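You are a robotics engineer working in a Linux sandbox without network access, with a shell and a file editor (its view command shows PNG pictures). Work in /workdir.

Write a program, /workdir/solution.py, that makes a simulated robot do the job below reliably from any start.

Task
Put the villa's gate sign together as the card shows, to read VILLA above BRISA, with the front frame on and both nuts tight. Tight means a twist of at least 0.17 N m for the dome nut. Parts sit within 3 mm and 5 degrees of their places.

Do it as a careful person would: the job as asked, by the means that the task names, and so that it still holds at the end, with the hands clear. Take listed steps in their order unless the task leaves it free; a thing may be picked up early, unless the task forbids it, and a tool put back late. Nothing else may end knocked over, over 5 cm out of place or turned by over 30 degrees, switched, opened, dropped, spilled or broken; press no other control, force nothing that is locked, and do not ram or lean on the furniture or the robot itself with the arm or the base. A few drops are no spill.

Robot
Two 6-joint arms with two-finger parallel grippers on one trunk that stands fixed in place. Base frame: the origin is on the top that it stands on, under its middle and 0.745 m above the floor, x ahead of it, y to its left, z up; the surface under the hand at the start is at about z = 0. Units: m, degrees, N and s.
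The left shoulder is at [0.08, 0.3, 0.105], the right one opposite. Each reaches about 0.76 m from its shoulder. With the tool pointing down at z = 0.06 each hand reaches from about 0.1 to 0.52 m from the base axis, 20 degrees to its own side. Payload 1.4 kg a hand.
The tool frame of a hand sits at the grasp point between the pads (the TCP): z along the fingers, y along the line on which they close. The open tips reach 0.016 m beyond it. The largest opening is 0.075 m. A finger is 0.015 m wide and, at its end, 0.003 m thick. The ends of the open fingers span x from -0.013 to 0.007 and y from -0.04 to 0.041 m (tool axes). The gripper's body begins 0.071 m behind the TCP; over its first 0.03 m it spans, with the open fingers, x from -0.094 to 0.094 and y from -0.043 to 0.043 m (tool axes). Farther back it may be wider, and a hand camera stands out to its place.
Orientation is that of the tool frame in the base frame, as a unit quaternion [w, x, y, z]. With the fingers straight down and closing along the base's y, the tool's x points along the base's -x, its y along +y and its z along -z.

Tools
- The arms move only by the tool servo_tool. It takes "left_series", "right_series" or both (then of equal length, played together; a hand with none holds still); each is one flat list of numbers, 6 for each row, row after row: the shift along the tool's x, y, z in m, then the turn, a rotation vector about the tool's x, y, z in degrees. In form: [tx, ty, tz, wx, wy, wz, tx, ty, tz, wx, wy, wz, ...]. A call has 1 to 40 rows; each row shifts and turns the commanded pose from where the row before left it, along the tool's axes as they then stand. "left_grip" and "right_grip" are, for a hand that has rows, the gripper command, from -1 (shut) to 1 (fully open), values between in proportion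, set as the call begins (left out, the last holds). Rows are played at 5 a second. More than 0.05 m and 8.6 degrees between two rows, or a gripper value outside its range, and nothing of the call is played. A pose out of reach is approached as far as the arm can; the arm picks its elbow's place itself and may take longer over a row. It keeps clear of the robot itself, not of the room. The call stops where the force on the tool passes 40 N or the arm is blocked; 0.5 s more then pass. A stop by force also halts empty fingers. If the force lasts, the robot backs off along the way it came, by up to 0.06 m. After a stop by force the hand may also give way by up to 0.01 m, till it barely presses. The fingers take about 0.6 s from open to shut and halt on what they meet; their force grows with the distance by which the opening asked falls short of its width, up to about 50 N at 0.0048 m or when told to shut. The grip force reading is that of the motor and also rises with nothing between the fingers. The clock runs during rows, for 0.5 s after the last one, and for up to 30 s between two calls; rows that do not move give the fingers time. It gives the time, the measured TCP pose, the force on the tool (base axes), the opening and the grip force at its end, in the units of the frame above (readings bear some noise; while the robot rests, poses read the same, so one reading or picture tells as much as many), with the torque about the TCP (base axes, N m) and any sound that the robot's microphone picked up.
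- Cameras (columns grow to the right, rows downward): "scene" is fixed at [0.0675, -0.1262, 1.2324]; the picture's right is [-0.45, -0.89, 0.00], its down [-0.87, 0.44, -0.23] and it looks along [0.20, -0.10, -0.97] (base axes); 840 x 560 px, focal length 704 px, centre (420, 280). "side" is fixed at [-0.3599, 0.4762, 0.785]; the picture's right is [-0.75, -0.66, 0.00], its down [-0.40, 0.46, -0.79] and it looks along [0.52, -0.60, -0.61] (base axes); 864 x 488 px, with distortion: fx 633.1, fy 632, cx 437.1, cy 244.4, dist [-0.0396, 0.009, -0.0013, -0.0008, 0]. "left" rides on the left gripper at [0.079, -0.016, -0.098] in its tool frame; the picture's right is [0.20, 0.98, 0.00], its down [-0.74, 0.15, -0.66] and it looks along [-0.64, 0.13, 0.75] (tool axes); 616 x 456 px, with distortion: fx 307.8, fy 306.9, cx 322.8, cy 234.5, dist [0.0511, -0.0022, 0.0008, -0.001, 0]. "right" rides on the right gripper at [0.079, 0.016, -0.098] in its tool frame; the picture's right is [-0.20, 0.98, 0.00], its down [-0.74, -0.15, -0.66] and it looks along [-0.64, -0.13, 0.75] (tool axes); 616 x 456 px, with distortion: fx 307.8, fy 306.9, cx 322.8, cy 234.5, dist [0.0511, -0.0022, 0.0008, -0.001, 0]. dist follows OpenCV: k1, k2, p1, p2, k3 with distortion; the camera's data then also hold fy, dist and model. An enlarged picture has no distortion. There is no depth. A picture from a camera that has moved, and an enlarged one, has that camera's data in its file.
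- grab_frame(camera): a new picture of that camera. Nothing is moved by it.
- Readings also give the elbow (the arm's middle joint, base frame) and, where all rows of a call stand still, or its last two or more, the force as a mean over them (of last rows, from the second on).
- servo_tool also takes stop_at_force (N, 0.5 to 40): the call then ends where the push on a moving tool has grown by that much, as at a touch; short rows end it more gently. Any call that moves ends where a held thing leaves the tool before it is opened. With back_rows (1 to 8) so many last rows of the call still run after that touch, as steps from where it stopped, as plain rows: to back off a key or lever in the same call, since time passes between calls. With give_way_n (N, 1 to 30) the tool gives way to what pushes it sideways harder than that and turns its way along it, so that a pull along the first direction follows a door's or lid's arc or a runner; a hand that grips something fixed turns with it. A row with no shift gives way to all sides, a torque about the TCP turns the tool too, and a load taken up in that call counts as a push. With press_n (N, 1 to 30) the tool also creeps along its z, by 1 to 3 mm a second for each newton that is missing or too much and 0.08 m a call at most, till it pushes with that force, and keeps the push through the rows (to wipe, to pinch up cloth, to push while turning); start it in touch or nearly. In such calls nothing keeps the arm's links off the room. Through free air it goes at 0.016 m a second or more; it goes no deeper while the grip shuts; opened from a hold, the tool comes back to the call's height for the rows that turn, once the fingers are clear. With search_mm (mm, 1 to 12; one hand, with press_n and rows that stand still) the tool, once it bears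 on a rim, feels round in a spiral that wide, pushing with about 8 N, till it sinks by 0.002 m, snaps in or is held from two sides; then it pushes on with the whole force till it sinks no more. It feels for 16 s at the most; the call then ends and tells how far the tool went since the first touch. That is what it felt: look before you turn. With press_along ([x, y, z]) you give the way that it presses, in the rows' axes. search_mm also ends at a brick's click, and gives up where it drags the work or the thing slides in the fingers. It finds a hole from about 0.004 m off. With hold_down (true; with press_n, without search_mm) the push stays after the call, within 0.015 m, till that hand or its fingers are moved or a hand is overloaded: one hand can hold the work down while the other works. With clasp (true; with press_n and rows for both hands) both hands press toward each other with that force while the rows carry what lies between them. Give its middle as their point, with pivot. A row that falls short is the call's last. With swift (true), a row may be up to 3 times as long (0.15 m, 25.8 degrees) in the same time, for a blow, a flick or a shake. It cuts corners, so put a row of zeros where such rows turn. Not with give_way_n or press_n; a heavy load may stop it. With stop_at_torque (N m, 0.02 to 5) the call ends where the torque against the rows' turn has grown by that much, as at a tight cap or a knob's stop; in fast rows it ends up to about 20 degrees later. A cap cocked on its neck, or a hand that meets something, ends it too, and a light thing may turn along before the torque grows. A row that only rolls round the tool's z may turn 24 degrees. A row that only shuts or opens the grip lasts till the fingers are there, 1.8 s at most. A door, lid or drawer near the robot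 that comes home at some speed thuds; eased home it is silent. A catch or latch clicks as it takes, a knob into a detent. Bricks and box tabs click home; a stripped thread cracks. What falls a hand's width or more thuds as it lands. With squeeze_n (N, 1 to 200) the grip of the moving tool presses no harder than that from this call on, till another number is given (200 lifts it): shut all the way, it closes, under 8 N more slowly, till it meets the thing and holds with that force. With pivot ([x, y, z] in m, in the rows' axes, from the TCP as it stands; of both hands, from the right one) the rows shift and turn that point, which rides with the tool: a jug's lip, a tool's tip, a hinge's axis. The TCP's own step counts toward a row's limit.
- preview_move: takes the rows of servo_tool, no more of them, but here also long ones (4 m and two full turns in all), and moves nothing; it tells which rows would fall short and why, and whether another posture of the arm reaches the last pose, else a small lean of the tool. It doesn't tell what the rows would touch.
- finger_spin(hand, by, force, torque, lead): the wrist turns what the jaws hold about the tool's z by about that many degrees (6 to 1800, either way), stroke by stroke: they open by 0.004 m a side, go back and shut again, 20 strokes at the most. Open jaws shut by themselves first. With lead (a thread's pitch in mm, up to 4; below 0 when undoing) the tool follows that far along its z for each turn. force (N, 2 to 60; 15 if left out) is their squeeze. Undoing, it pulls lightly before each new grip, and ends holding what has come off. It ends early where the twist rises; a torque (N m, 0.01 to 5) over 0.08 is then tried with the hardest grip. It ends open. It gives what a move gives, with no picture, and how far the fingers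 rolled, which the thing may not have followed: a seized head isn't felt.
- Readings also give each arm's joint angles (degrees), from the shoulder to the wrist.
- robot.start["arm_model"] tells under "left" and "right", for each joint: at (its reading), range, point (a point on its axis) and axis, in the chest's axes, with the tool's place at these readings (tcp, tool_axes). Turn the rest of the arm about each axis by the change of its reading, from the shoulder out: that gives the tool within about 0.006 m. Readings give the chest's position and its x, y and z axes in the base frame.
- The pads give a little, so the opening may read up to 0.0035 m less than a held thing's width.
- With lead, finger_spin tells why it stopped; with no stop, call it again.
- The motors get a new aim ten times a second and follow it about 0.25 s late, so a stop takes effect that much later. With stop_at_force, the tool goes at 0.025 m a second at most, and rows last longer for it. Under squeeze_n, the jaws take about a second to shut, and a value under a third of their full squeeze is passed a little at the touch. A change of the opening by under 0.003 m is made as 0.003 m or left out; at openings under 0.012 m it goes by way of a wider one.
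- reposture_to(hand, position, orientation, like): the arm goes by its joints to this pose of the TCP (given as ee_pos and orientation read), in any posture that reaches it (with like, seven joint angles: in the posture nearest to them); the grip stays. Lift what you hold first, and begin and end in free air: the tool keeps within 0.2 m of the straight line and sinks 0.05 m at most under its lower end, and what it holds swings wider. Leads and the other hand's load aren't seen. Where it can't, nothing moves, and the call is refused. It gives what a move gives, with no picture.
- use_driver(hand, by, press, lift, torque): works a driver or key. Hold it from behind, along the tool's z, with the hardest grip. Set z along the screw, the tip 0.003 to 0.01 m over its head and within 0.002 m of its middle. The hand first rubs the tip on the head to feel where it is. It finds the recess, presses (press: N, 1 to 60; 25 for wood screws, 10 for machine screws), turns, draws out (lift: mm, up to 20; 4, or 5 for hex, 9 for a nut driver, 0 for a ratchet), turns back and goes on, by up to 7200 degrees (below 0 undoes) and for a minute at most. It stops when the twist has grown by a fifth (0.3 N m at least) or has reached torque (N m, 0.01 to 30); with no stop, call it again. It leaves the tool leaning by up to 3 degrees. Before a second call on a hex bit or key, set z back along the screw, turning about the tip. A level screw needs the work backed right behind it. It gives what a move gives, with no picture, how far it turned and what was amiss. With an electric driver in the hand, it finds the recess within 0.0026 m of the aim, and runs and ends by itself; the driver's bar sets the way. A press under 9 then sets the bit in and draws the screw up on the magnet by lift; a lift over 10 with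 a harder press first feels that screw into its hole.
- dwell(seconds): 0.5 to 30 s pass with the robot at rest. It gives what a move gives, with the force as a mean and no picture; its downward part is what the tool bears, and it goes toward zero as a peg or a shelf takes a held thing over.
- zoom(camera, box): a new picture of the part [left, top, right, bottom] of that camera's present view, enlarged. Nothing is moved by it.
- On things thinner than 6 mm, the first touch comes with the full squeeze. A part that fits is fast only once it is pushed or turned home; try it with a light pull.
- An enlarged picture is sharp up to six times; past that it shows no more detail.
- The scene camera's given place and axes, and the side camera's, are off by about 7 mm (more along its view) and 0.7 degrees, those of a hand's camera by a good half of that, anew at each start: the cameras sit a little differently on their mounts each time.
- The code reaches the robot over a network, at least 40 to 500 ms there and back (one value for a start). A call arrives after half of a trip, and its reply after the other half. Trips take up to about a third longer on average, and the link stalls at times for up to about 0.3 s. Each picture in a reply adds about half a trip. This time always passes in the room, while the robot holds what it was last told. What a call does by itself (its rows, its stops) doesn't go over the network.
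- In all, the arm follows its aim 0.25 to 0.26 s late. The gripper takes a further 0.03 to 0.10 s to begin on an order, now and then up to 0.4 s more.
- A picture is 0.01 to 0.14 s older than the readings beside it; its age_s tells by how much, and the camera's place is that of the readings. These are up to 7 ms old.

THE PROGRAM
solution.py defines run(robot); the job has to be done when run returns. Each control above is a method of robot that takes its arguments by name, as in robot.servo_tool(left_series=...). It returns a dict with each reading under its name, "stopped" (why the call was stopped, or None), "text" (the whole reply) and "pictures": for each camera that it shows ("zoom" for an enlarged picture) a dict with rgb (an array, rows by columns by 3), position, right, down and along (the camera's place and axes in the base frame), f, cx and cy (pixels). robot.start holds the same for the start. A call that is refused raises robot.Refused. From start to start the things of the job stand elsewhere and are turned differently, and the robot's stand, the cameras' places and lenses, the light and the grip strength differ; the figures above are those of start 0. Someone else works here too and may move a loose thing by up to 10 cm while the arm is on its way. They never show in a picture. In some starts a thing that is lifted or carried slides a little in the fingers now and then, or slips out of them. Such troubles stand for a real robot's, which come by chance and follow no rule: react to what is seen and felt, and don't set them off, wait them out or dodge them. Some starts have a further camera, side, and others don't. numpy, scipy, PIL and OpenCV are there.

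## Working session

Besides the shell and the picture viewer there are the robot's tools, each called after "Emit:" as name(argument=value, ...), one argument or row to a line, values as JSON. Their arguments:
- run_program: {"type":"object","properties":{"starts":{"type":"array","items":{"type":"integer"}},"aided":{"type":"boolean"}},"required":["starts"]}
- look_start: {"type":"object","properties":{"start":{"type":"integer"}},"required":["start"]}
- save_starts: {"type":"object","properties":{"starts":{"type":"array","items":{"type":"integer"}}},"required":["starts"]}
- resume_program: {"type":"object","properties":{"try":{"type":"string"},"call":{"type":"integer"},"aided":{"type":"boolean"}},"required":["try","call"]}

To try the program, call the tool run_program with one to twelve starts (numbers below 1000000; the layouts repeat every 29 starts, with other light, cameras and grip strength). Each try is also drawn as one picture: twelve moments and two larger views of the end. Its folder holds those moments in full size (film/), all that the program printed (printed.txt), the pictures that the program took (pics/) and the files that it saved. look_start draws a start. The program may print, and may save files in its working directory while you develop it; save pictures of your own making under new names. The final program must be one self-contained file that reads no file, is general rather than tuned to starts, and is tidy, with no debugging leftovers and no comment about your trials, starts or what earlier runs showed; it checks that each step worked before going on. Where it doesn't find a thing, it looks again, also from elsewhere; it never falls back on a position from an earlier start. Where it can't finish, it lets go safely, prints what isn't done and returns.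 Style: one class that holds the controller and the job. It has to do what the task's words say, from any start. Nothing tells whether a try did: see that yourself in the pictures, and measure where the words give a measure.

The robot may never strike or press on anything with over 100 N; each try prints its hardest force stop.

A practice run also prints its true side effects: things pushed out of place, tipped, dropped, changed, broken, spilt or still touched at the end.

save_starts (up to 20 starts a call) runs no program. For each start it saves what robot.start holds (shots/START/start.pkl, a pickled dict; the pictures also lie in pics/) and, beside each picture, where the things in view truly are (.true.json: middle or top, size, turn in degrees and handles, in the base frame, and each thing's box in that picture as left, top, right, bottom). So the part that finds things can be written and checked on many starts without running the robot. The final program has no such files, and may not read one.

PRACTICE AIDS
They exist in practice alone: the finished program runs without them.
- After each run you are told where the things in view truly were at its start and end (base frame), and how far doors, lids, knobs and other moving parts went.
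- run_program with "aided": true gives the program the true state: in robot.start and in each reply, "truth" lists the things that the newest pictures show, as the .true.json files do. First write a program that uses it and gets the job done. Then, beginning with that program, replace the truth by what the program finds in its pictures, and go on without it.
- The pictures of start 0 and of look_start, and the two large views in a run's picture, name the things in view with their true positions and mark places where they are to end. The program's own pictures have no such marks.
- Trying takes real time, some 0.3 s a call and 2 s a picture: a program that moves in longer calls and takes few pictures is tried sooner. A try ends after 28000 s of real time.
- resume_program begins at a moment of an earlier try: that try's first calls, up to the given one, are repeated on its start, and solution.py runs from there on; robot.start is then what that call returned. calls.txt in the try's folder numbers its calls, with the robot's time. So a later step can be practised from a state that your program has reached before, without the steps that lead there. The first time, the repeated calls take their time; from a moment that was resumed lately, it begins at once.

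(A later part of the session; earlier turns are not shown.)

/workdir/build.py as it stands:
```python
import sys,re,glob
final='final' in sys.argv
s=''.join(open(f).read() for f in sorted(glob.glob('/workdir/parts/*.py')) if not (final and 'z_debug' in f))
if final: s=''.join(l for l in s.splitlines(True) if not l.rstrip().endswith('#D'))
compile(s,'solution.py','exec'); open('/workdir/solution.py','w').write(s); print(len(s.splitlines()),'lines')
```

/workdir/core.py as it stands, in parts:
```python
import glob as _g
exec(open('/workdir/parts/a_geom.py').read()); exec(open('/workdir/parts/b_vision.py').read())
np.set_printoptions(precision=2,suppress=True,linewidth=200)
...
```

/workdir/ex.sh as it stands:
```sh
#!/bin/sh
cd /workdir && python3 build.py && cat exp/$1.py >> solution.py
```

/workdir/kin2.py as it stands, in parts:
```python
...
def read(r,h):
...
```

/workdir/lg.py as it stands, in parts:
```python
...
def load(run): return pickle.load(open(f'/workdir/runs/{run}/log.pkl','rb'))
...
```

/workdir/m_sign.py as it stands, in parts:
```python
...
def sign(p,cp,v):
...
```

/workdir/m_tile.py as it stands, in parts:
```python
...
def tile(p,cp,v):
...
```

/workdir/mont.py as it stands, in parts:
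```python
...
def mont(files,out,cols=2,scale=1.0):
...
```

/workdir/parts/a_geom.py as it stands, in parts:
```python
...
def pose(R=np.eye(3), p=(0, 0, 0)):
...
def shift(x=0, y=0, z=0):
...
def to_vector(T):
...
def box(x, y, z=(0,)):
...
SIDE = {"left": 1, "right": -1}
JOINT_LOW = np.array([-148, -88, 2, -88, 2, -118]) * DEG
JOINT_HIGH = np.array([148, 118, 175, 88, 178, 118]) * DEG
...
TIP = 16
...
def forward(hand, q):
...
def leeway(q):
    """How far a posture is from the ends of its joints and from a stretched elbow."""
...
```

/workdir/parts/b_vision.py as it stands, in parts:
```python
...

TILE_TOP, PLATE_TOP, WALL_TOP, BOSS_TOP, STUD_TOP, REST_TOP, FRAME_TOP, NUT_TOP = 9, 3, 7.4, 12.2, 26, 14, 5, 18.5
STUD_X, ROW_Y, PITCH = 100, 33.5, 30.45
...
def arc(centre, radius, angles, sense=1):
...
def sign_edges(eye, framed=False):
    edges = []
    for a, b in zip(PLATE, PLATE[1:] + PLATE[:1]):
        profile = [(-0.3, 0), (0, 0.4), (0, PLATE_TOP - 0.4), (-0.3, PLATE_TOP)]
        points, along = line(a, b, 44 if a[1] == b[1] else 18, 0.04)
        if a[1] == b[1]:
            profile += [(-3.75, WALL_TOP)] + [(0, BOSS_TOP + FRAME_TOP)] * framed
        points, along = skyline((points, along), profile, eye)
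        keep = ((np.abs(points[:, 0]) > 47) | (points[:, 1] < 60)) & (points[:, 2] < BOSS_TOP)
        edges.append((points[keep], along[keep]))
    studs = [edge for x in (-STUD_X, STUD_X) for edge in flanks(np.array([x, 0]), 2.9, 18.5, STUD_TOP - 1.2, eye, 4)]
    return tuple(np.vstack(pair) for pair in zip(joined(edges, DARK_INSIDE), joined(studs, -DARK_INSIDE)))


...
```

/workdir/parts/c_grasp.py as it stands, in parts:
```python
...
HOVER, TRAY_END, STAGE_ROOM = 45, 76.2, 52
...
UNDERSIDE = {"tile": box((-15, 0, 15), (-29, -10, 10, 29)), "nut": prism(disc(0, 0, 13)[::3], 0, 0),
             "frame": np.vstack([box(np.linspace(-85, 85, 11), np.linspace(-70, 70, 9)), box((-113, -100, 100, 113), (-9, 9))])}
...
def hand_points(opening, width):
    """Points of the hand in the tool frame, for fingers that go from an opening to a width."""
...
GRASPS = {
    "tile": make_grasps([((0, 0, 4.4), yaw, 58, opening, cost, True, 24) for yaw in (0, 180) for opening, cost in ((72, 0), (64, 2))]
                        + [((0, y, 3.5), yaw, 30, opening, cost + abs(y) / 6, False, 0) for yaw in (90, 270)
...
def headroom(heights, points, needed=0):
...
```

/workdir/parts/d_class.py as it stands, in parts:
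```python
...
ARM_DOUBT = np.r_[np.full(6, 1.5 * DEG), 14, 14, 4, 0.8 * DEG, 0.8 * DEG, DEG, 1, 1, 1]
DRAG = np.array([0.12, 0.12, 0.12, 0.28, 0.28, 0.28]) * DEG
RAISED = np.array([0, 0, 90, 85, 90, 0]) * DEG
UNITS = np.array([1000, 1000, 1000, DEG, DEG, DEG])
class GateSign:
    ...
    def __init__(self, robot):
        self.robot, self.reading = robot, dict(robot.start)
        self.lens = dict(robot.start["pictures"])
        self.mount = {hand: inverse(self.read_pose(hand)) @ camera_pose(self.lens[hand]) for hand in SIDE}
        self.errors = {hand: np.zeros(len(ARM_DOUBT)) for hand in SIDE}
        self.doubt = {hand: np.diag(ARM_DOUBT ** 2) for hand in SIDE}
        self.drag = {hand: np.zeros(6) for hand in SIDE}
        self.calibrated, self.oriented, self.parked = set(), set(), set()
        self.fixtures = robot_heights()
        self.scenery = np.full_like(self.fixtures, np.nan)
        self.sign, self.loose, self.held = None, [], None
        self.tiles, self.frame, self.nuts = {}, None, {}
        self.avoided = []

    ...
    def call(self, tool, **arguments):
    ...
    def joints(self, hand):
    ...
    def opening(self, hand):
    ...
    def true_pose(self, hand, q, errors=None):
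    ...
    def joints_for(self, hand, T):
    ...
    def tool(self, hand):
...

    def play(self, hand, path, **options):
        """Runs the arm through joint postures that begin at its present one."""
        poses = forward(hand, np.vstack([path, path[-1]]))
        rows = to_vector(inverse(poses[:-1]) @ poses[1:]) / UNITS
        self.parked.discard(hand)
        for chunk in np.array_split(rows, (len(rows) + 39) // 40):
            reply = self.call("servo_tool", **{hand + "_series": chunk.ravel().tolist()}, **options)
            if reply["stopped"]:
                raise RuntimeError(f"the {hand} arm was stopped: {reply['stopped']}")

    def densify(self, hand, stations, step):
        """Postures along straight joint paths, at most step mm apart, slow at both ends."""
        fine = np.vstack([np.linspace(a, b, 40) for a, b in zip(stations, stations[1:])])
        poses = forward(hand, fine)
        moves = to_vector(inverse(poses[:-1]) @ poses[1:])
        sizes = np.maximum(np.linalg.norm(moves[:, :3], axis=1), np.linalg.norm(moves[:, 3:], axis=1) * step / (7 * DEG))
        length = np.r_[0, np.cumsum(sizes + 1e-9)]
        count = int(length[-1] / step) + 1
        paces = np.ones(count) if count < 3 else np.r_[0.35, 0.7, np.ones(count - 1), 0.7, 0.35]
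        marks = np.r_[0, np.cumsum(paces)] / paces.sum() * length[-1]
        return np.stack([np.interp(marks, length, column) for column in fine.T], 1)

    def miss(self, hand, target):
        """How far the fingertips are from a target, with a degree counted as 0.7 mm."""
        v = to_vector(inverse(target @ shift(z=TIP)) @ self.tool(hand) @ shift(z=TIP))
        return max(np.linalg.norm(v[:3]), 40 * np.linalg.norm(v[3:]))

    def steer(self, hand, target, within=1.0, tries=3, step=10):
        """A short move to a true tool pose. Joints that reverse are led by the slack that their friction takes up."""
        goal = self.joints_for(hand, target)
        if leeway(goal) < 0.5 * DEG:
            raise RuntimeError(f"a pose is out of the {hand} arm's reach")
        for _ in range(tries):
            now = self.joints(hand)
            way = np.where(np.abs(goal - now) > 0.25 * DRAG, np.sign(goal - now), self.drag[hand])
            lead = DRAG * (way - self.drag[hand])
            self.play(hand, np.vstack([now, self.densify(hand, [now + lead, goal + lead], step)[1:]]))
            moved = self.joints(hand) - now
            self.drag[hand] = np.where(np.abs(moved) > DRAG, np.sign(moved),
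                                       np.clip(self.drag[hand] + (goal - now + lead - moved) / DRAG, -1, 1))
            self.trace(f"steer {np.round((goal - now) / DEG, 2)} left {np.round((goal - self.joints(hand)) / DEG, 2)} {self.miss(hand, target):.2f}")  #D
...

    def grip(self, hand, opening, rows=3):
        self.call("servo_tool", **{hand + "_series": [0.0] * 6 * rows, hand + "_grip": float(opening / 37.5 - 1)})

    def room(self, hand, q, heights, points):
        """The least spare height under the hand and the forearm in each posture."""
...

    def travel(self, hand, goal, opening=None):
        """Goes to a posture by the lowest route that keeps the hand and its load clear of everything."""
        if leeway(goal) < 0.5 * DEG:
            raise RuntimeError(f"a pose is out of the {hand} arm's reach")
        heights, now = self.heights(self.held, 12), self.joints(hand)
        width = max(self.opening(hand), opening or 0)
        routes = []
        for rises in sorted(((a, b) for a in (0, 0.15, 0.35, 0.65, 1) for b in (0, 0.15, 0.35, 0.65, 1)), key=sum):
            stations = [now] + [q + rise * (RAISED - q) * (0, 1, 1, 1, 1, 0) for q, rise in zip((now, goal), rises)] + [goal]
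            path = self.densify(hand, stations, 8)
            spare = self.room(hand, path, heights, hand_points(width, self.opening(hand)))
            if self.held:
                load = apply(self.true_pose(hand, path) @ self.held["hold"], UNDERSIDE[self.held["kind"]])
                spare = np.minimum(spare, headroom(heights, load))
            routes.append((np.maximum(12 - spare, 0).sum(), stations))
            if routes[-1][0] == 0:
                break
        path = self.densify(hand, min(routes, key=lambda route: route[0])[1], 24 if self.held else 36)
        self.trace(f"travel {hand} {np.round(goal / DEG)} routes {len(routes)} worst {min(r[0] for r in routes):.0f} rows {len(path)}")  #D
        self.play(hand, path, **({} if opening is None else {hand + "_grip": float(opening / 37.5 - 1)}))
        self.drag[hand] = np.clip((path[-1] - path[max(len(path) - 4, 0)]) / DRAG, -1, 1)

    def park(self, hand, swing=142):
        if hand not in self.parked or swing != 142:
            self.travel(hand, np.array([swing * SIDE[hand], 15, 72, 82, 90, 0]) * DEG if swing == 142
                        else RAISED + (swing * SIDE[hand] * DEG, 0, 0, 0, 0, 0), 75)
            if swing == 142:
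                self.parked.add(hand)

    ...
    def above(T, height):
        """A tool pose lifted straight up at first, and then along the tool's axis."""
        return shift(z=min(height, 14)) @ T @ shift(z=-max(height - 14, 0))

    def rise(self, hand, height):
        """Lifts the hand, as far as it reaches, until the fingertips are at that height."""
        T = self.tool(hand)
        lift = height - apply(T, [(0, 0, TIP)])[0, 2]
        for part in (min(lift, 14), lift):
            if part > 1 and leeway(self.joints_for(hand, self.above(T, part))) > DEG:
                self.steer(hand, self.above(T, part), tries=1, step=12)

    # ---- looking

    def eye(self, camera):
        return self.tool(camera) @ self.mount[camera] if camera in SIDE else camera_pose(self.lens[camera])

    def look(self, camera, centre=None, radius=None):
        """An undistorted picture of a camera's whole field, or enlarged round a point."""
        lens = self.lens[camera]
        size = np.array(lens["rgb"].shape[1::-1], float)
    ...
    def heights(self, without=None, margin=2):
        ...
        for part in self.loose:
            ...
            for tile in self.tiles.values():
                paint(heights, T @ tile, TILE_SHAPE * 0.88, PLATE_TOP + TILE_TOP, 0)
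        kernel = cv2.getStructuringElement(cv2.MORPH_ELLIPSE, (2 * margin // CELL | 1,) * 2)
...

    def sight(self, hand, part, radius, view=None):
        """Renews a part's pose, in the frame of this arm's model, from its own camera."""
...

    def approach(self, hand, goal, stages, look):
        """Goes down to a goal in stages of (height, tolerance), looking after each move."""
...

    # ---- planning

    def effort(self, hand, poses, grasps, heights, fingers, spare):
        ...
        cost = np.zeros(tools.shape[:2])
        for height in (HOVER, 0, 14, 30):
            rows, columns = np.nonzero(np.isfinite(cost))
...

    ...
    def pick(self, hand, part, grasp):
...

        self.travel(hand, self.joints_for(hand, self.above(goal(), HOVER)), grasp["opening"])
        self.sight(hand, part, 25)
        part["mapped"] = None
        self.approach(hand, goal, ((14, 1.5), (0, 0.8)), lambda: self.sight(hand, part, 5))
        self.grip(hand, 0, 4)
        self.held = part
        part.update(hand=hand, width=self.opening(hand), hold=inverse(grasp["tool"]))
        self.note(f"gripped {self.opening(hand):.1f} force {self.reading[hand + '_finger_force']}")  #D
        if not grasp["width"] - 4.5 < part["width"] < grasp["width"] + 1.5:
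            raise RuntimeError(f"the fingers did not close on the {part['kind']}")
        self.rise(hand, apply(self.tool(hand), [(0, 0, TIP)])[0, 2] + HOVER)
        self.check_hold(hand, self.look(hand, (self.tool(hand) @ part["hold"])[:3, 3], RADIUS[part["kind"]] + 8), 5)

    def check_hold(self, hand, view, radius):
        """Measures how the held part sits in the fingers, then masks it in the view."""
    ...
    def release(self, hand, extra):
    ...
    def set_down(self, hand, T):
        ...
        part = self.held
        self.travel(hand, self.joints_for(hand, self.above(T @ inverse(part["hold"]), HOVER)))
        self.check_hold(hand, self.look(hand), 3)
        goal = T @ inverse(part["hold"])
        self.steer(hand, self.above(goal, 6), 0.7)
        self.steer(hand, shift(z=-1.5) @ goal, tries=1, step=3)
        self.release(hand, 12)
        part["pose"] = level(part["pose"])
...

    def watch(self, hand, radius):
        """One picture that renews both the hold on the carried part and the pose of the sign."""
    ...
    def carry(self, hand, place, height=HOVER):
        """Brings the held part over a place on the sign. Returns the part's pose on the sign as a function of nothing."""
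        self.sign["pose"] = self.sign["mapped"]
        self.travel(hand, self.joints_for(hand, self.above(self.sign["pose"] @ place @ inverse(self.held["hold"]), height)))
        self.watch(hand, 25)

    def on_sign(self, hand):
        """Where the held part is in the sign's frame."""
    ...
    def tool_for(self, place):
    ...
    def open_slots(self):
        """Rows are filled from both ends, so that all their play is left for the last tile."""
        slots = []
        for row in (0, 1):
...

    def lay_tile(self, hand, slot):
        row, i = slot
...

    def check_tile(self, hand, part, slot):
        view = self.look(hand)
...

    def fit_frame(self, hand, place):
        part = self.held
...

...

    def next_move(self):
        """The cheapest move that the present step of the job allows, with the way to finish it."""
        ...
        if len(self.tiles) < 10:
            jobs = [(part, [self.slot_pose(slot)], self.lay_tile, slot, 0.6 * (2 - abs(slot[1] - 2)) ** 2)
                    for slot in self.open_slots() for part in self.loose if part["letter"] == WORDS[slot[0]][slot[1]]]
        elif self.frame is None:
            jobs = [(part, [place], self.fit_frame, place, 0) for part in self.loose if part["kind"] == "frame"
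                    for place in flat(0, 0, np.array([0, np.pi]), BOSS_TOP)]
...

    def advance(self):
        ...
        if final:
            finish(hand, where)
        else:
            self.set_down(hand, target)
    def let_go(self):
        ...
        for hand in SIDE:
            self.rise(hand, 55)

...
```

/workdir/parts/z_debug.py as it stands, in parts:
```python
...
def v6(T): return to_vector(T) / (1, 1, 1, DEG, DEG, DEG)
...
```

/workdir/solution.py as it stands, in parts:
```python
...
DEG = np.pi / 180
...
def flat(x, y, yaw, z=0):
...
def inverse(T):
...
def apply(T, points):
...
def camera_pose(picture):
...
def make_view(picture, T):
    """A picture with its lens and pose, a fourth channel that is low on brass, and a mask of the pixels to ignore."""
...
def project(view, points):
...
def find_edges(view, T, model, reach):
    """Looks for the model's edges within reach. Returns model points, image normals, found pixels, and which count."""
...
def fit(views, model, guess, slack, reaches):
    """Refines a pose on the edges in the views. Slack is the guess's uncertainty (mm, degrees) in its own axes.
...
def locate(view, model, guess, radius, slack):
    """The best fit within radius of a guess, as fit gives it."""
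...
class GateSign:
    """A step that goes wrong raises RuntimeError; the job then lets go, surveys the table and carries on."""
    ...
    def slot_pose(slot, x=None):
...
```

```bash
cd /workdir && ls runs/008_start0/pics | wc -l; ls runs/008_start0/pics | tail -8; cat runs/008_start0/pics/$(ls runs/008_start0/pics | grep json | tail -1); python3 mont.py view/a.png 3 0.7 runs/008_start0/n0{035,045,179,220,244,245,288,348,368}.jpg
```

```text
568
824_zoom.json
824_zoom.png
828_zoom.json
828_zoom.png
832_zoom.json
832_zoom.png
836_zoom.json
836_zoom.png
{"position": [0.3715, -0.2147, 0.1109], "right": [0.9793, -0.2019, -0.0153], "down": [-0.1166, -0.6245, 0.7723], "along": [-0.1655, -0.7545, -0.6351], "f": 314.7, "cx": 318.4, "cy": 234.3, "age_s": 0.023}
```

View /workdir/view/a.png

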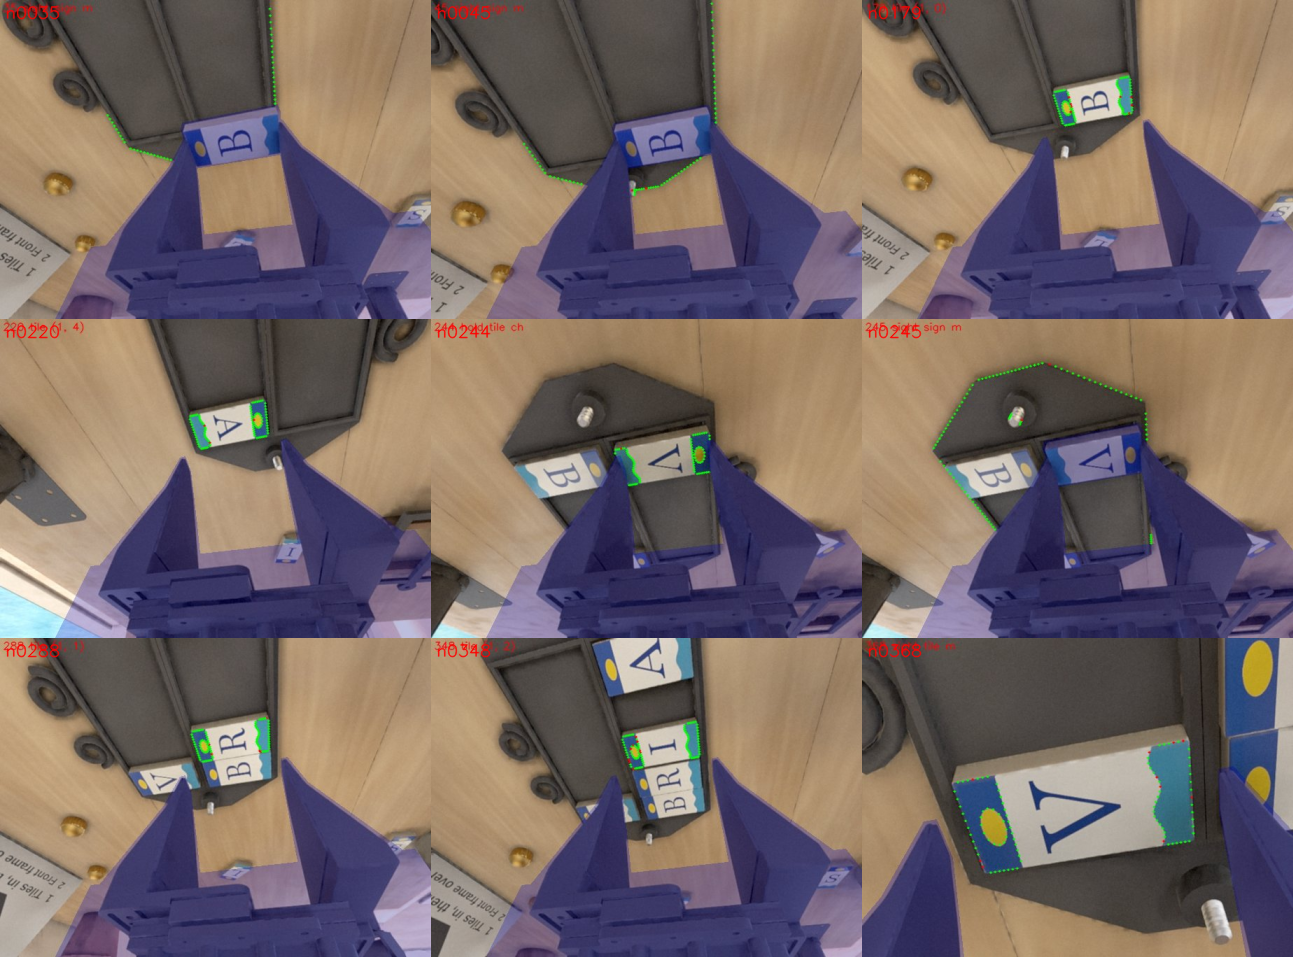

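```bash
cd /workdir && cat > t6.py <<'EOF'
import json,glob,numpy as np,cv2
import solution as S
from solution import *
np.set_printoptions(precision=2,suppress=True,linewidth=200)
def loadview(f):
    j=json.load(open(f)); j['rgb']=cv2.imread(f[:-5]+'.png')[...,::-1]; return make_view(j,camera_pose(j))
if __name__=='__main__':
  sign0=flat(320,-250,-90*DEG)
  V=[]
  for f in sorted(glob.glob('runs/008_start0/pics/*_zoom.json')):
    j=json.load(open(f))
    if 'position' not in j or j['position'][2]>.5 or j['f']>330: continue
    v=loadview(f); tool=None
    if np.hypot(*(v['pose'][:2,3]-sign0[:2,3]))>200: continue
    T,sh,n=locate(v,sign_edges,sign0,25,(25,25,25,5,5,5))
    if n>70: V.append((f,v,T,n))
  print(len(V))
  V=V[::2]
  for t,w in ((2.5,7),(3,7.4),(3.5,7.8),(4,8.2),(4.5,8.7),(5,9)):
    S.PLATE_TOP=t; S.WALL_TOP=w; E=[]; Z=[]
    for f,v,T,n in V:
        T,sh,n=fit([v],sign_edges,T,(5,5,5,3,3,3),[1,.6,.6])
        pts,nn,tg,good=find_edges(v,T,sign_edges,.6); uv,d=project(v,apply(T,pts)); e=((tg-uv)*nn).sum(1)*d/v['f']; E+=list(np.abs(e[good]))
        for slot in ((1,0),(1,4)):
            U,sh,n=locate(v,tile_edges,T@GateSign.slot_pose(slot),3,(3,3,3,.5,.5,2))
            if sh>.8 and n>70: Z.append((inverse(T)@U)[:3,3]-GateSign.slot_pose(slot)[:3,3])
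    print(t,np.median(E),np.mean(np.minimum(E,.4)),len(Z),np.mean(Z,0),np.std(Z,0))
EOF
python3 t6.py
```

```text
58
2.5 0.0563100425606226 0.09554762153056649 25 [-0.55 -0.13  2.33] [0.99 0.77 3.46]
3 0.05821660570258836 0.09715894790475527 26 [-0.19 -0.16  2.95] [1.25 0.71 3.94]
3.5 0.05770592875116905 0.0976033054314263 24 [-0.42 -0.13  2.31] [1.01 0.72 3.4 ]
4 0.058628669890131255 0.09898599285771364 26 [-0.22 -0.16  2.95] [1.28 0.69 3.96]
4.5 0.05961457535274234 0.09838924742164283 27 [-0.22 -0.07  3.18] [1.25 0.78 4.07]
5 0.06219870862243272 0.1027474245148209 24 [-0.28 -0.16  2.28] [1.03 0.76 3.47]
```

```bash
cd /workdir && cat > t7.py <<'EOF'
from t6 import *
S.PLATE_TOP=4; S.WALL_TOP=8.4
sign0=flat(320,-250,-90*DEG)
fs=sorted(glob.glob('runs/008_start0/pics/*_zoom.json'))
out=[]
for f in fs:
    j=json.load(open(f))
    if 'position' not in j or j['position'][2]>.5 or j['f']>330: continue
    v=loadview(f)
    if np.hypot(*(v['pose'][:2,3]-sign0[:2,3]))>200: continue
    T,sh,n=locate(v,sign_edges,sign0,25,(25,25,25,5,5,5))
    if n<85: continue
    for e in (1,-1):
        uv,d=project(v,apply(T,[(100*e,0,16)]))
        if d[0]<150 and 40<uv[0,0]<570 and 40<uv[0,1]<230 and all(np.linalg.norm(v['pose'][:3,3]-o[1])>15 for o in out):
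            k=6; x0,y0=int(uv[0,0]-36),int(uv[0,1]-36)
            im=cv2.resize((255*(v['image'][y0:y0+72,x0:x0+72,2::-1]/255)**.55).astype(np.uint8),None,fx=k,fy=k,interpolation=cv2.INTER_CUBIC)
            for r,z,c in ((9,4,(255,0,0)),(9,13,(0,255,0)),(3,13,(0,255,0)),(2.6,26,(0,0,255))):
                for p in (project(v,apply(T,arc((100*e,0,z),r,np.linspace(0,6.28,24))[0]))[0]-(x0,y0))*k: cv2.circle(im,tuple(map(int,p)),1,c,-1)
            out.append((im,v['pose'][:3,3]))
from mont import mont
mont([o[0] for o in out[:6]],'view/a.png',3,1); print(len(out))
EOF
python3 t7.py; python3 -c "
import json,glob
for t in json.load(open(glob.glob('shots/0/pics/*scene*.true.json')[0])): print({k:v for k,v in t.items() if k in('name','size','middle','top')}) if t['name'] not in ('letter tile',) else None" 2>&1 | head
```

```text
3
Traceback (most recent call last):
  File "<string>", line 3, in <module>
    for t in json.load(open(glob.glob('shots/0/pics/*scene*.true.json')[0])): print({k:v for k,v in t.items() if k in('name','size','middle','top')}) if t['name'] not in ('letter tile',) else None
                                                                                                                                                         ~^^^^^^^^
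TypeError: string indices must be integers, not 'str'
```

View /workdir/view/a.png

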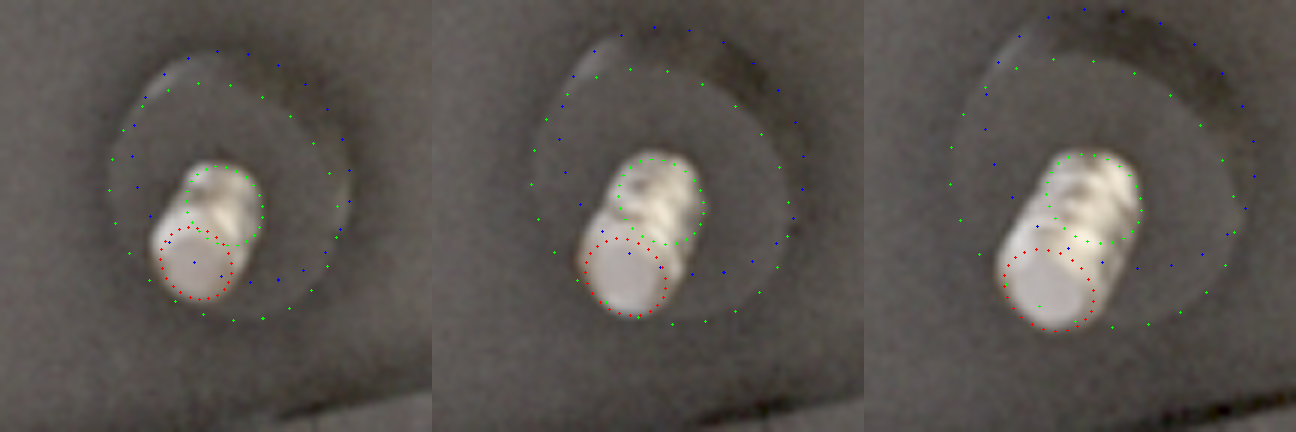

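```bash
cd /workdir
python3 - <<'EOF'
import re
p='parts/b_vision.py'; s=open(p).read()
s=s.replace("= 9, 3, 7.4, 12.2, 26, 14, 5, 18.5","= 9, 4, 8.4, 13.1, 26.2, 14, 5, 18.5").replace("2.9, 18.5, STUD_TOP - 1.2","2.9, 19.5, STUD_TOP - 1.2")
open(p,'w').write(s)
p='parts/c_grasp.py'; s=open(p).read()
s=s.replace("((0, 0, 4.4), yaw, 58","((0, 0, 4.6), yaw, 58")
open(p,'w').write(s)
p='parts/d_class.py'; s=open(p).read()
s=s.replace('''DRAG = np.array([0.12, 0.12, 0.12, 0.28, 0.28, 0.28]) * DEG
''','''# Every joint ends a move coming from the side of RUN_UP, so that friction and backlash always leave the same lag.
RUN_UP = np.array([1.2, -1.2, -1.6, 2.4, 1.2, 1.2]) * DEG
FRICTION = np.sign(RUN_UP) * 0.25 * DEG
LIFTING = np.array([False, True, True, True, False, False])
''')
s=s.replace('''        self.drag = {hand: np.zeros(6) for hand in SIDE}
''','''        self.aim = {hand: self.joints(hand) for hand in SIDE}
        self.lag = {hand: np.zeros(6) for hand in SIDE}
''')
a=s.index("    def play(self"); b=s.index("    def grip(self")
s=s[:a]+'''    def play(self, hand, path, **options):
        """Leads the arm's command from where it is through joint postures."""
        poses = forward(hand, np.vstack([self.aim[hand], path, path[-1]]))
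        rows = to_vector(inverse(poses[:-1]) @ poses[1:]) / UNITS
        self.parked.discard(hand)
        for chunk in np.array_split(rows, (len(rows) + 39) // 40):
            reply = self.call("servo_tool", **{hand + "_series": chunk.ravel().tolist()}, **options)
            if reply["stopped"]:
                self.aim[hand] = self.joints(hand)
                raise RuntimeError(f"the {hand} arm was stopped: {reply['stopped']}")
        self.aim[hand] = path[-1]

    def densify(self, hand, stations, step):
        """Postures along straight joint paths after the first station, at most step mm apart, slow at both ends."""
        fine = np.vstack([np.linspace(a, b, 40) for a, b in zip(stations, stations[1:])])
        poses = forward(hand, fine)
        moves = to_vector(inverse(poses[:-1]) @ poses[1:])
        sizes = np.maximum(np.linalg.norm(moves[:, :3], axis=1), np.linalg.norm(moves[:, 3:], axis=1) * step / (7 * DEG))
        length = np.r_[0, np.cumsum(sizes + 1e-9)]
        count = int(length[-1] / step) + 1
        paces = np.ones(count) if count < 3 else np.r_[0.35, 0.7, np.ones(count - 1), 0.7, 0.35]
        marks = np.cumsum(paces) / paces.sum() * length[-1]
        return np.stack([np.interp(marks, length, column) for column in fine.T], 1)

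    def posture(self, hand, T):
        q = self.joints_for(hand, T)
        if leeway(q) < 0.5 * DEG:
            raise RuntimeError(f"a pose is out of the {hand} arm's reach")
        return q

    def arrive(self, hand, stations, step, trust, **options):
        """Goes through stations to a last one, by way of the run-up, and notes how far the joints stay behind."""
        goal = stations[-1]
        start = np.clip(goal + RUN_UP, JOINT_LOW, JOINT_HIGH)
        path = self.densify(hand, [self.aim[hand], *stations[:-1], start], step)
        self.play(hand, np.vstack([path, goal + np.outer((1, 0.6, 0.25, 0), start - goal)]), **options)
        self.trace(f"lag {np.round((goal - self.joints(hand)) / DEG, 2)} was {np.round(self.lag[hand] / DEG, 2)}")  #D
        self.lag[hand] += trust * np.clip(goal - self.joints(hand) - self.lag[hand], -1.5 * DEG, 1.5 * DEG)

    def steer(self, hand, target):
        """A short move through free air to a true tool pose."""
        self.arrive(hand, [self.posture(hand, target) + self.lag[hand]], 12, 0.5)

    def sink(self, hand, target):
        """Goes straight down to a true tool pose, or until something holds the soft arm up. Returns the height left."""
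        goal = np.where(LIFTING, self.posture(hand, target) + self.lag[hand], self.aim[hand] + FRICTION)
        self.play(hand, self.densify(hand, [np.where(LIFTING, self.aim[hand], goal), goal], 4))
        self.trace(f"sunk to {v6(inverse(target) @ self.tool(hand))}")  #D
        return self.tip_height(hand) - apply(target, [(0, 0, TIP)])[0, 2]

    def nudge(self, hand, *shifts):
        """Shifts the command by each of a few small offsets from where it is now."""
        change = [self.posture(hand, pose(p=offset) @ self.tool(hand)) - self.joints(hand) for offset in shifts]
        self.play(hand, self.aim[hand] + np.array(change))

    def tip_height(self, hand):
        return apply(self.tool(hand), [(0, 0, TIP)])[0, 2]

    def miss(self, hand, target, lever):
        """How far the fingertips, or what they hold at a lever's length, are from a target. Height counts for less."""
        here, there = self.tool(hand) @ shift(z=TIP), target @ shift(z=TIP)
        tilt_x, tilt_y, yaw = to_vector(here @ inverse(there))[3:]
        x, y, z = here[:3, 3] - there[:3, 3]
        return max(np.hypot(x, y), abs(z) / 2.5, lever * abs(yaw), lever * np.hypot(tilt_x, tilt_y) / 2)

'''+s[b:]
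a=s.index("    def travel(self"); b=s.index("    def park(self")
s=s[:a]+'''    def travel(self, hand, goal, opening=None):
        """Goes to a posture by the lowest route that keeps the hand and its load clear of everything."""
        heights, now = self.heights(self.held, 12), self.joints(hand)
        width = max(self.opening(hand), opening or 0)
        routes = []
        for rises in sorted(((a, b) for a in (0, 0.15, 0.35, 0.65, 1) for b in (0, 0.15, 0.35, 0.65, 1)), key=sum):
            stations = [q + rise * (RAISED - q) * (0, 1, 1, 1, 1, 0) for q, rise in zip((now, goal + RUN_UP), rises)] + [goal]
            path = self.densify(hand, [now] + stations, 8)
            spare = self.room(hand, path, heights, hand_points(width, self.opening(hand)))
            if self.held:
                load = apply(self.true_pose(hand, path) @ self.held["hold"], UNDERSIDE[self.held["kind"]])
                spare = np.minimum(spare, headroom(heights, load))
            routes.append((np.maximum(12 - spare, 0).sum(), stations))
            if routes[-1][0] == 0:
                break
        self.trace(f"travel {hand} {np.round(goal / DEG)} routes {len(routes)} worst {min(r[0] for r in routes):.0f}")  #D
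        self.aim[hand] += 0.3 * (now - self.aim[hand])
        self.arrive(hand, min(routes, key=lambda route: route[0])[1], 24 if self.held else 36, 1,
                    **({} if opening is None else {hand + "_grip": float(opening / 37.5 - 1)}))

'''+s[b:]
s=s.replace("shift(z=min(height, 14)) @ T @ shift(z=-max(height - 14, 0))","shift(z=min(height, 18)) @ T @ shift(z=-max(height - 18, 0))")
a=s.index("    def rise(self"); b=s.index("    # ---- looking")
s=s[:a]+'''    def rise(self, hand, lift=HOVER):
        """Lifts the hand off its work, as far as it reaches."""
        goals = self.joints_for(hand, np.array([self.above(self.tool(hand), height) for height in np.linspace(0, lift, 6)]))
        goals = goals[np.logical_and.accumulate(leeway(goals) > 0)]
        if len(goals) > 1:
            offset = np.where(LIFTING, self.lag[hand] + 2 * FRICTION, self.aim[hand] - self.joints(hand))
            self.play(hand, np.vstack([goals[0], self.densify(hand, list(goals), 10)]) + offset)

'''+s[b:]
a=s.index("    def approach(self"); b=s.index("    # ---- planning")
s=s[:a]+'''    def hover(self, hand, goal, height, tolerance, look, lever=30):
        """Comes to rest over a goal, again and again until a look shows the hand to be close enough."""
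        for attempt in range(8):
            self.steer(hand, self.above(goal(), height))
            look()
            self.trace(f"hover {height}: miss {self.miss(hand, self.above(goal(), height), lever):.2f} {v6(inverse(self.above(goal(), height) @ shift(z=TIP)) @ self.tool(hand) @ shift(z=TIP))}")  #D
            if self.miss(hand, self.above(goal(), height), lever) < tolerance * (1 + attempt / 6):
                return
        raise RuntimeError("the hand does not settle over its goal")

'''+s[b:]
s=s.replace("for height in (HOVER, 0, 14, 30):","for height in (HOVER, 0, 18, 32):").replace("TILE_SHAPE * 0.88","TILE_SHAPE * 0.94")
s=s.replace('''        self.travel(hand, self.joints_for(hand, self.above(goal(), HOVER)), grasp["opening"])
        self.sight(hand, part, 25)
        part["mapped"] = None
        self.approach(hand, goal, ((14, 1.5), (0, 0.8)), lambda: self.sight(hand, part, 5))
        self.grip(hand, 0, 4)
        self.held = part
        part.update(hand=hand, width=self.opening(hand), hold=inverse(grasp["tool"]))
''','''        self.travel(hand, self.posture(hand, self.above(goal(), HOVER)), grasp["opening"])
        self.sight(hand, part, 25)
        part["mapped"] = None
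        self.hover(hand, goal, 15, 1.2, lambda: self.sight(hand, part, 5))
        if self.sink(hand, goal()) > 2.5:
            raise RuntimeError(f"the fingers do not get down to the {part['kind']}")
        self.sight(hand, part, 5)
        self.grip(hand, 0, 4)
        self.held = part
        part.update(hand=hand, width=self.opening(hand), hold=inverse(grasp["tool"]))
''')
s=s.replace("self.rise(hand, apply(self.tool(hand), [(0, 0, TIP)])[0, 2] + HOVER)","self.rise(hand)")
s=s.replace('''        self.travel(hand, self.joints_for(hand, self.above(T @ inverse(part["hold"]), HOVER)))
        self.check_hold(hand, self.look(hand), 3)
        goal = T @ inverse(part["hold"])
        self.steer(hand, self.above(goal, 6), 0.7)
        self.steer(hand, shift(z=-1.5) @ goal, tries=1, step=3)
''','''        self.travel(hand, self.posture(hand, self.above(T @ inverse(part["hold"]), HOVER)))
        self.check_hold(hand, self.look(hand), 3)
        goal = T @ inverse(part["hold"])
        self.steer(hand, self.above(goal, 10))
        self.sink(hand, shift(z=-2) @ goal)
''')
s=s.replace('''"""Brings the held part over a place on the sign. Returns the part's pose on the sign as a function of nothing."""''','''"""Brings the held part over a place on the sign."""''')
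s=s.replace('''self.travel(hand, self.joints_for(hand, self.above(self.sign["pose"] @ place @ inverse(self.held["hold"]), height)))''','''self.travel(hand, self.posture(hand, self.above(self.tool_for(place), height)))''')
s=s.replace('''        """Rows are filled from both ends, so that all their play is left for the last tile."""
''','''        """Rows are filled from an end, so that all their play is left for the last tile."""
''')
a=s.index("    def lay_tile(self"); b=s.index("    def check_tile(self")
s=s[:a]+'''    def lay_tile(self, hand, slot, place):
        """Lowers the held tile into its row a little clear of its neighbour and then slides it up against that."""
        row, i = slot
        part = self.held
        low = max([T[0, 3] + 30 for (r, k), T in self.tiles.items() if r == row and k < i], default=15 - TRAY_END)
        high = min([T[0, 3] - 30 for (r, k), T in self.tiles.items() if r == row and k > i], default=TRAY_END - 15)
        left, right = (k in (-1, 5) or (row, k) in self.tiles for k in (i - 1, i + 1))
        entry = (low + high) / 2 + {0: -0.5, 4: 0.5}.get(i, 0) if left and right else low + 3 if left else high - 3
        place = self.slot_pose(slot, entry)
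        self.note(f"slot {slot} low {low:.2f} high {high:.2f}")  #D
        self.carry(hand, place)
        self.hover(hand, lambda: self.tool_for(place), 24, 3, lambda: self.watch(hand, 4))
        for _ in range(3):
            self.hover(hand, lambda: self.tool_for(place), 12, 0.6 if left and right else 0.8, lambda: self.watch(hand, 4))
            tips = apply(inverse(part["hold"]), box((-5.6, 5.6), (0,), (TIP,)))[:, 2].min()
            lift = max(WALL_TOP - PLATE_TOP - tips, 0)
            left_over = self.sink(hand, self.tool_for(shift(z=lift) @ place))
            if left_over < 1.8:
                break
        else:
            raise RuntimeError("the tile does not go down into its row")
        if left != right:
            self.nudge(hand, *np.outer((3, 6, 9, 9, 6), self.sign["pose"][:3, 0] * (1 if right else -1)))
        self.watch(hand, 4)  #D
        self.note(f"before release {v6(inverse(place) @ self.on_sign(hand))} lift {lift:.1f}")  #D
        self.release(hand, 6)
        self.check_tile(hand, part, slot)

'''+s[b:]
a=s.index("    def fit_frame(self"); b=s.index("    def next_move(self")
s=s[:a]+'''    def fit_frame(self, hand, _, place):
        part = self.held
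        self.carry(hand, place)
        self.hover(hand, lambda: self.tool_for(place), 30, 3, lambda: self.watch(hand, 4), STUD_X)
        for _ in range(4):
            self.hover(hand, lambda: self.tool_for(place), 17, 0.7, lambda: self.watch(hand, 4), STUD_X)
            left_over = self.sink(hand, self.tool_for(place))
            self.watch(hand, 4)
            self.note(f"frame at {left_over:.1f}: {v6(inverse(place) @ self.on_sign(hand))}")  #D
            if left_over < 2:
                break
        self.release(hand, 10)
        self.frame = place
        self.loose = [other for other in self.loose if other is not part]

    def screw_nut(self, hand, end, place):
        raise SystemExit  #D

'''+s[b:]
s=s.replace('''self.lay_tile, slot, 0.6 * (2 - abs(slot[1] - 2)) ** 2)''','''self.lay_tile, slot, self.slot_cost(slot))''')
s=s.replace('''    def lay_tile(self''','''    def slot_cost(self, slot):
        """Starting a row from its second end is a last resort, as its last tile then goes between two others."""
        row, i = slot
        laid = [k for r, k in self.tiles if r == row]
        return 12 * (bool(laid) and i - 1 not in laid and i + 1 not in laid)

    def lay_tile(self''')
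s=s.replace("self.fit_frame, place, 0)","self.fit_frame, None, 0)")
s=s.replace("            finish(hand, where)\n","            finish(hand, where, inverse(self.sign[\"mapped\"]) @ target)\n")
s=s.replace("            self.rise(hand, 55)","            if self.tip_height(hand) < 40:\n                self.rise(hand)")
open(p,'w').write(s)
EOF
python3 build.py && python3 -c "import solution"
```

```text
1286 lines
```

Emit:
run_program(
  starts=[0],
)

```text
start 0: the program ran to its end; ended at 466 s after 282 calls; force stops 0; side effects: none; picture: runs/012_start0/film.png
truly, at the start (base frame, m): letter tile middle [0.096, -0.519, 0.005], turned -89.0 degrees; letter tile middle [0.446, 0.086, 0.005], turned -62.0 degrees; letter tile middle [0.12, -0.642, 0.005], turned -82.0 degrees; letter tile middle [0.318, 0.033, 0.005], turned -40.0 degrees; letter tile middle [0.184, -0.385, 0.005], turned -114.0 degrees; letter tile middle [0.182, -0.077, 0.005], turned 146.0 degrees; letter tile middle [0.482, -0.333, 0.005], turned -128.0 degrees; letter tile middle [0.33, -0.512, 0.005], turned 163.0 degrees; letter tile middle [0.086, 0.0, 0.005], turned 173.0 degrees; letter tile middle [0.45, -0.004, 0.005], turned 9.0 degrees; front frame middle [0.514, -0.538, 0.017], turned -94.0 degrees; dome nut middle [0.49, -0.136, 0.009], turned 3.0 degrees; dome nut middle [0.539, -0.016, 0.009], turned -134.0 degrees; clay flower pot middle [0.435, 0.25, 0.043], turned -90.0 degrees; sign back middle [0.334, -0.25, 0.013], turned -90.0 degrees; frame rest middle [0.514, -0.538, 0.007], turned -94.0 degrees
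truly, at the end (base frame, m): letter tile middle [0.096, -0.519, 0.005], turned -89.0 degrees; letter tile middle [0.446, 0.086, 0.005], turned -62.0 degrees; letter tile middle [0.354, -0.281, 0.009], turned -90.0 degrees; letter tile middle [0.353, -0.251, 0.009], turned -90.0 degrees; letter tile middle [0.353, -0.311, 0.009], turned -90.0 degrees; letter tile middle [0.287, -0.189, 0.009], turned -90.0 degrees; letter tile middle [0.482, -0.333, 0.005], turned -128.0 degrees; letter tile middle [0.33, -0.512, 0.005], turned 163.0 degrees; letter tile middle [0.086, 0.0, 0.005], turned 173.0 degrees; letter tile middle [0.45, -0.004, 0.005], turned 9.0 degrees; front frame middle [0.514, -0.538, 0.017], turned -94.0 degrees; dome nut middle [0.49, -0.136, 0.009], turned 3.0 degrees; dome nut middle [0.539, -0.016, 0.009], turned -134.0 degrees; sign back middle [0.335, -0.25, 0.013], turned -90.0 degrees; clay flower pot middle [0.435, 0.25, 0.043], turned -90.0 degrees; frame rest middle [0.514, -0.538, 0.007], turned -94.0 degrees
Setback: a tile does not lie flat in its place
Setback: not found: L
Setback: not found: L
Setback: not found: L
Setback: not found: L
Setback: not found: L
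Setback: not found: L
Setback: not found: L
```

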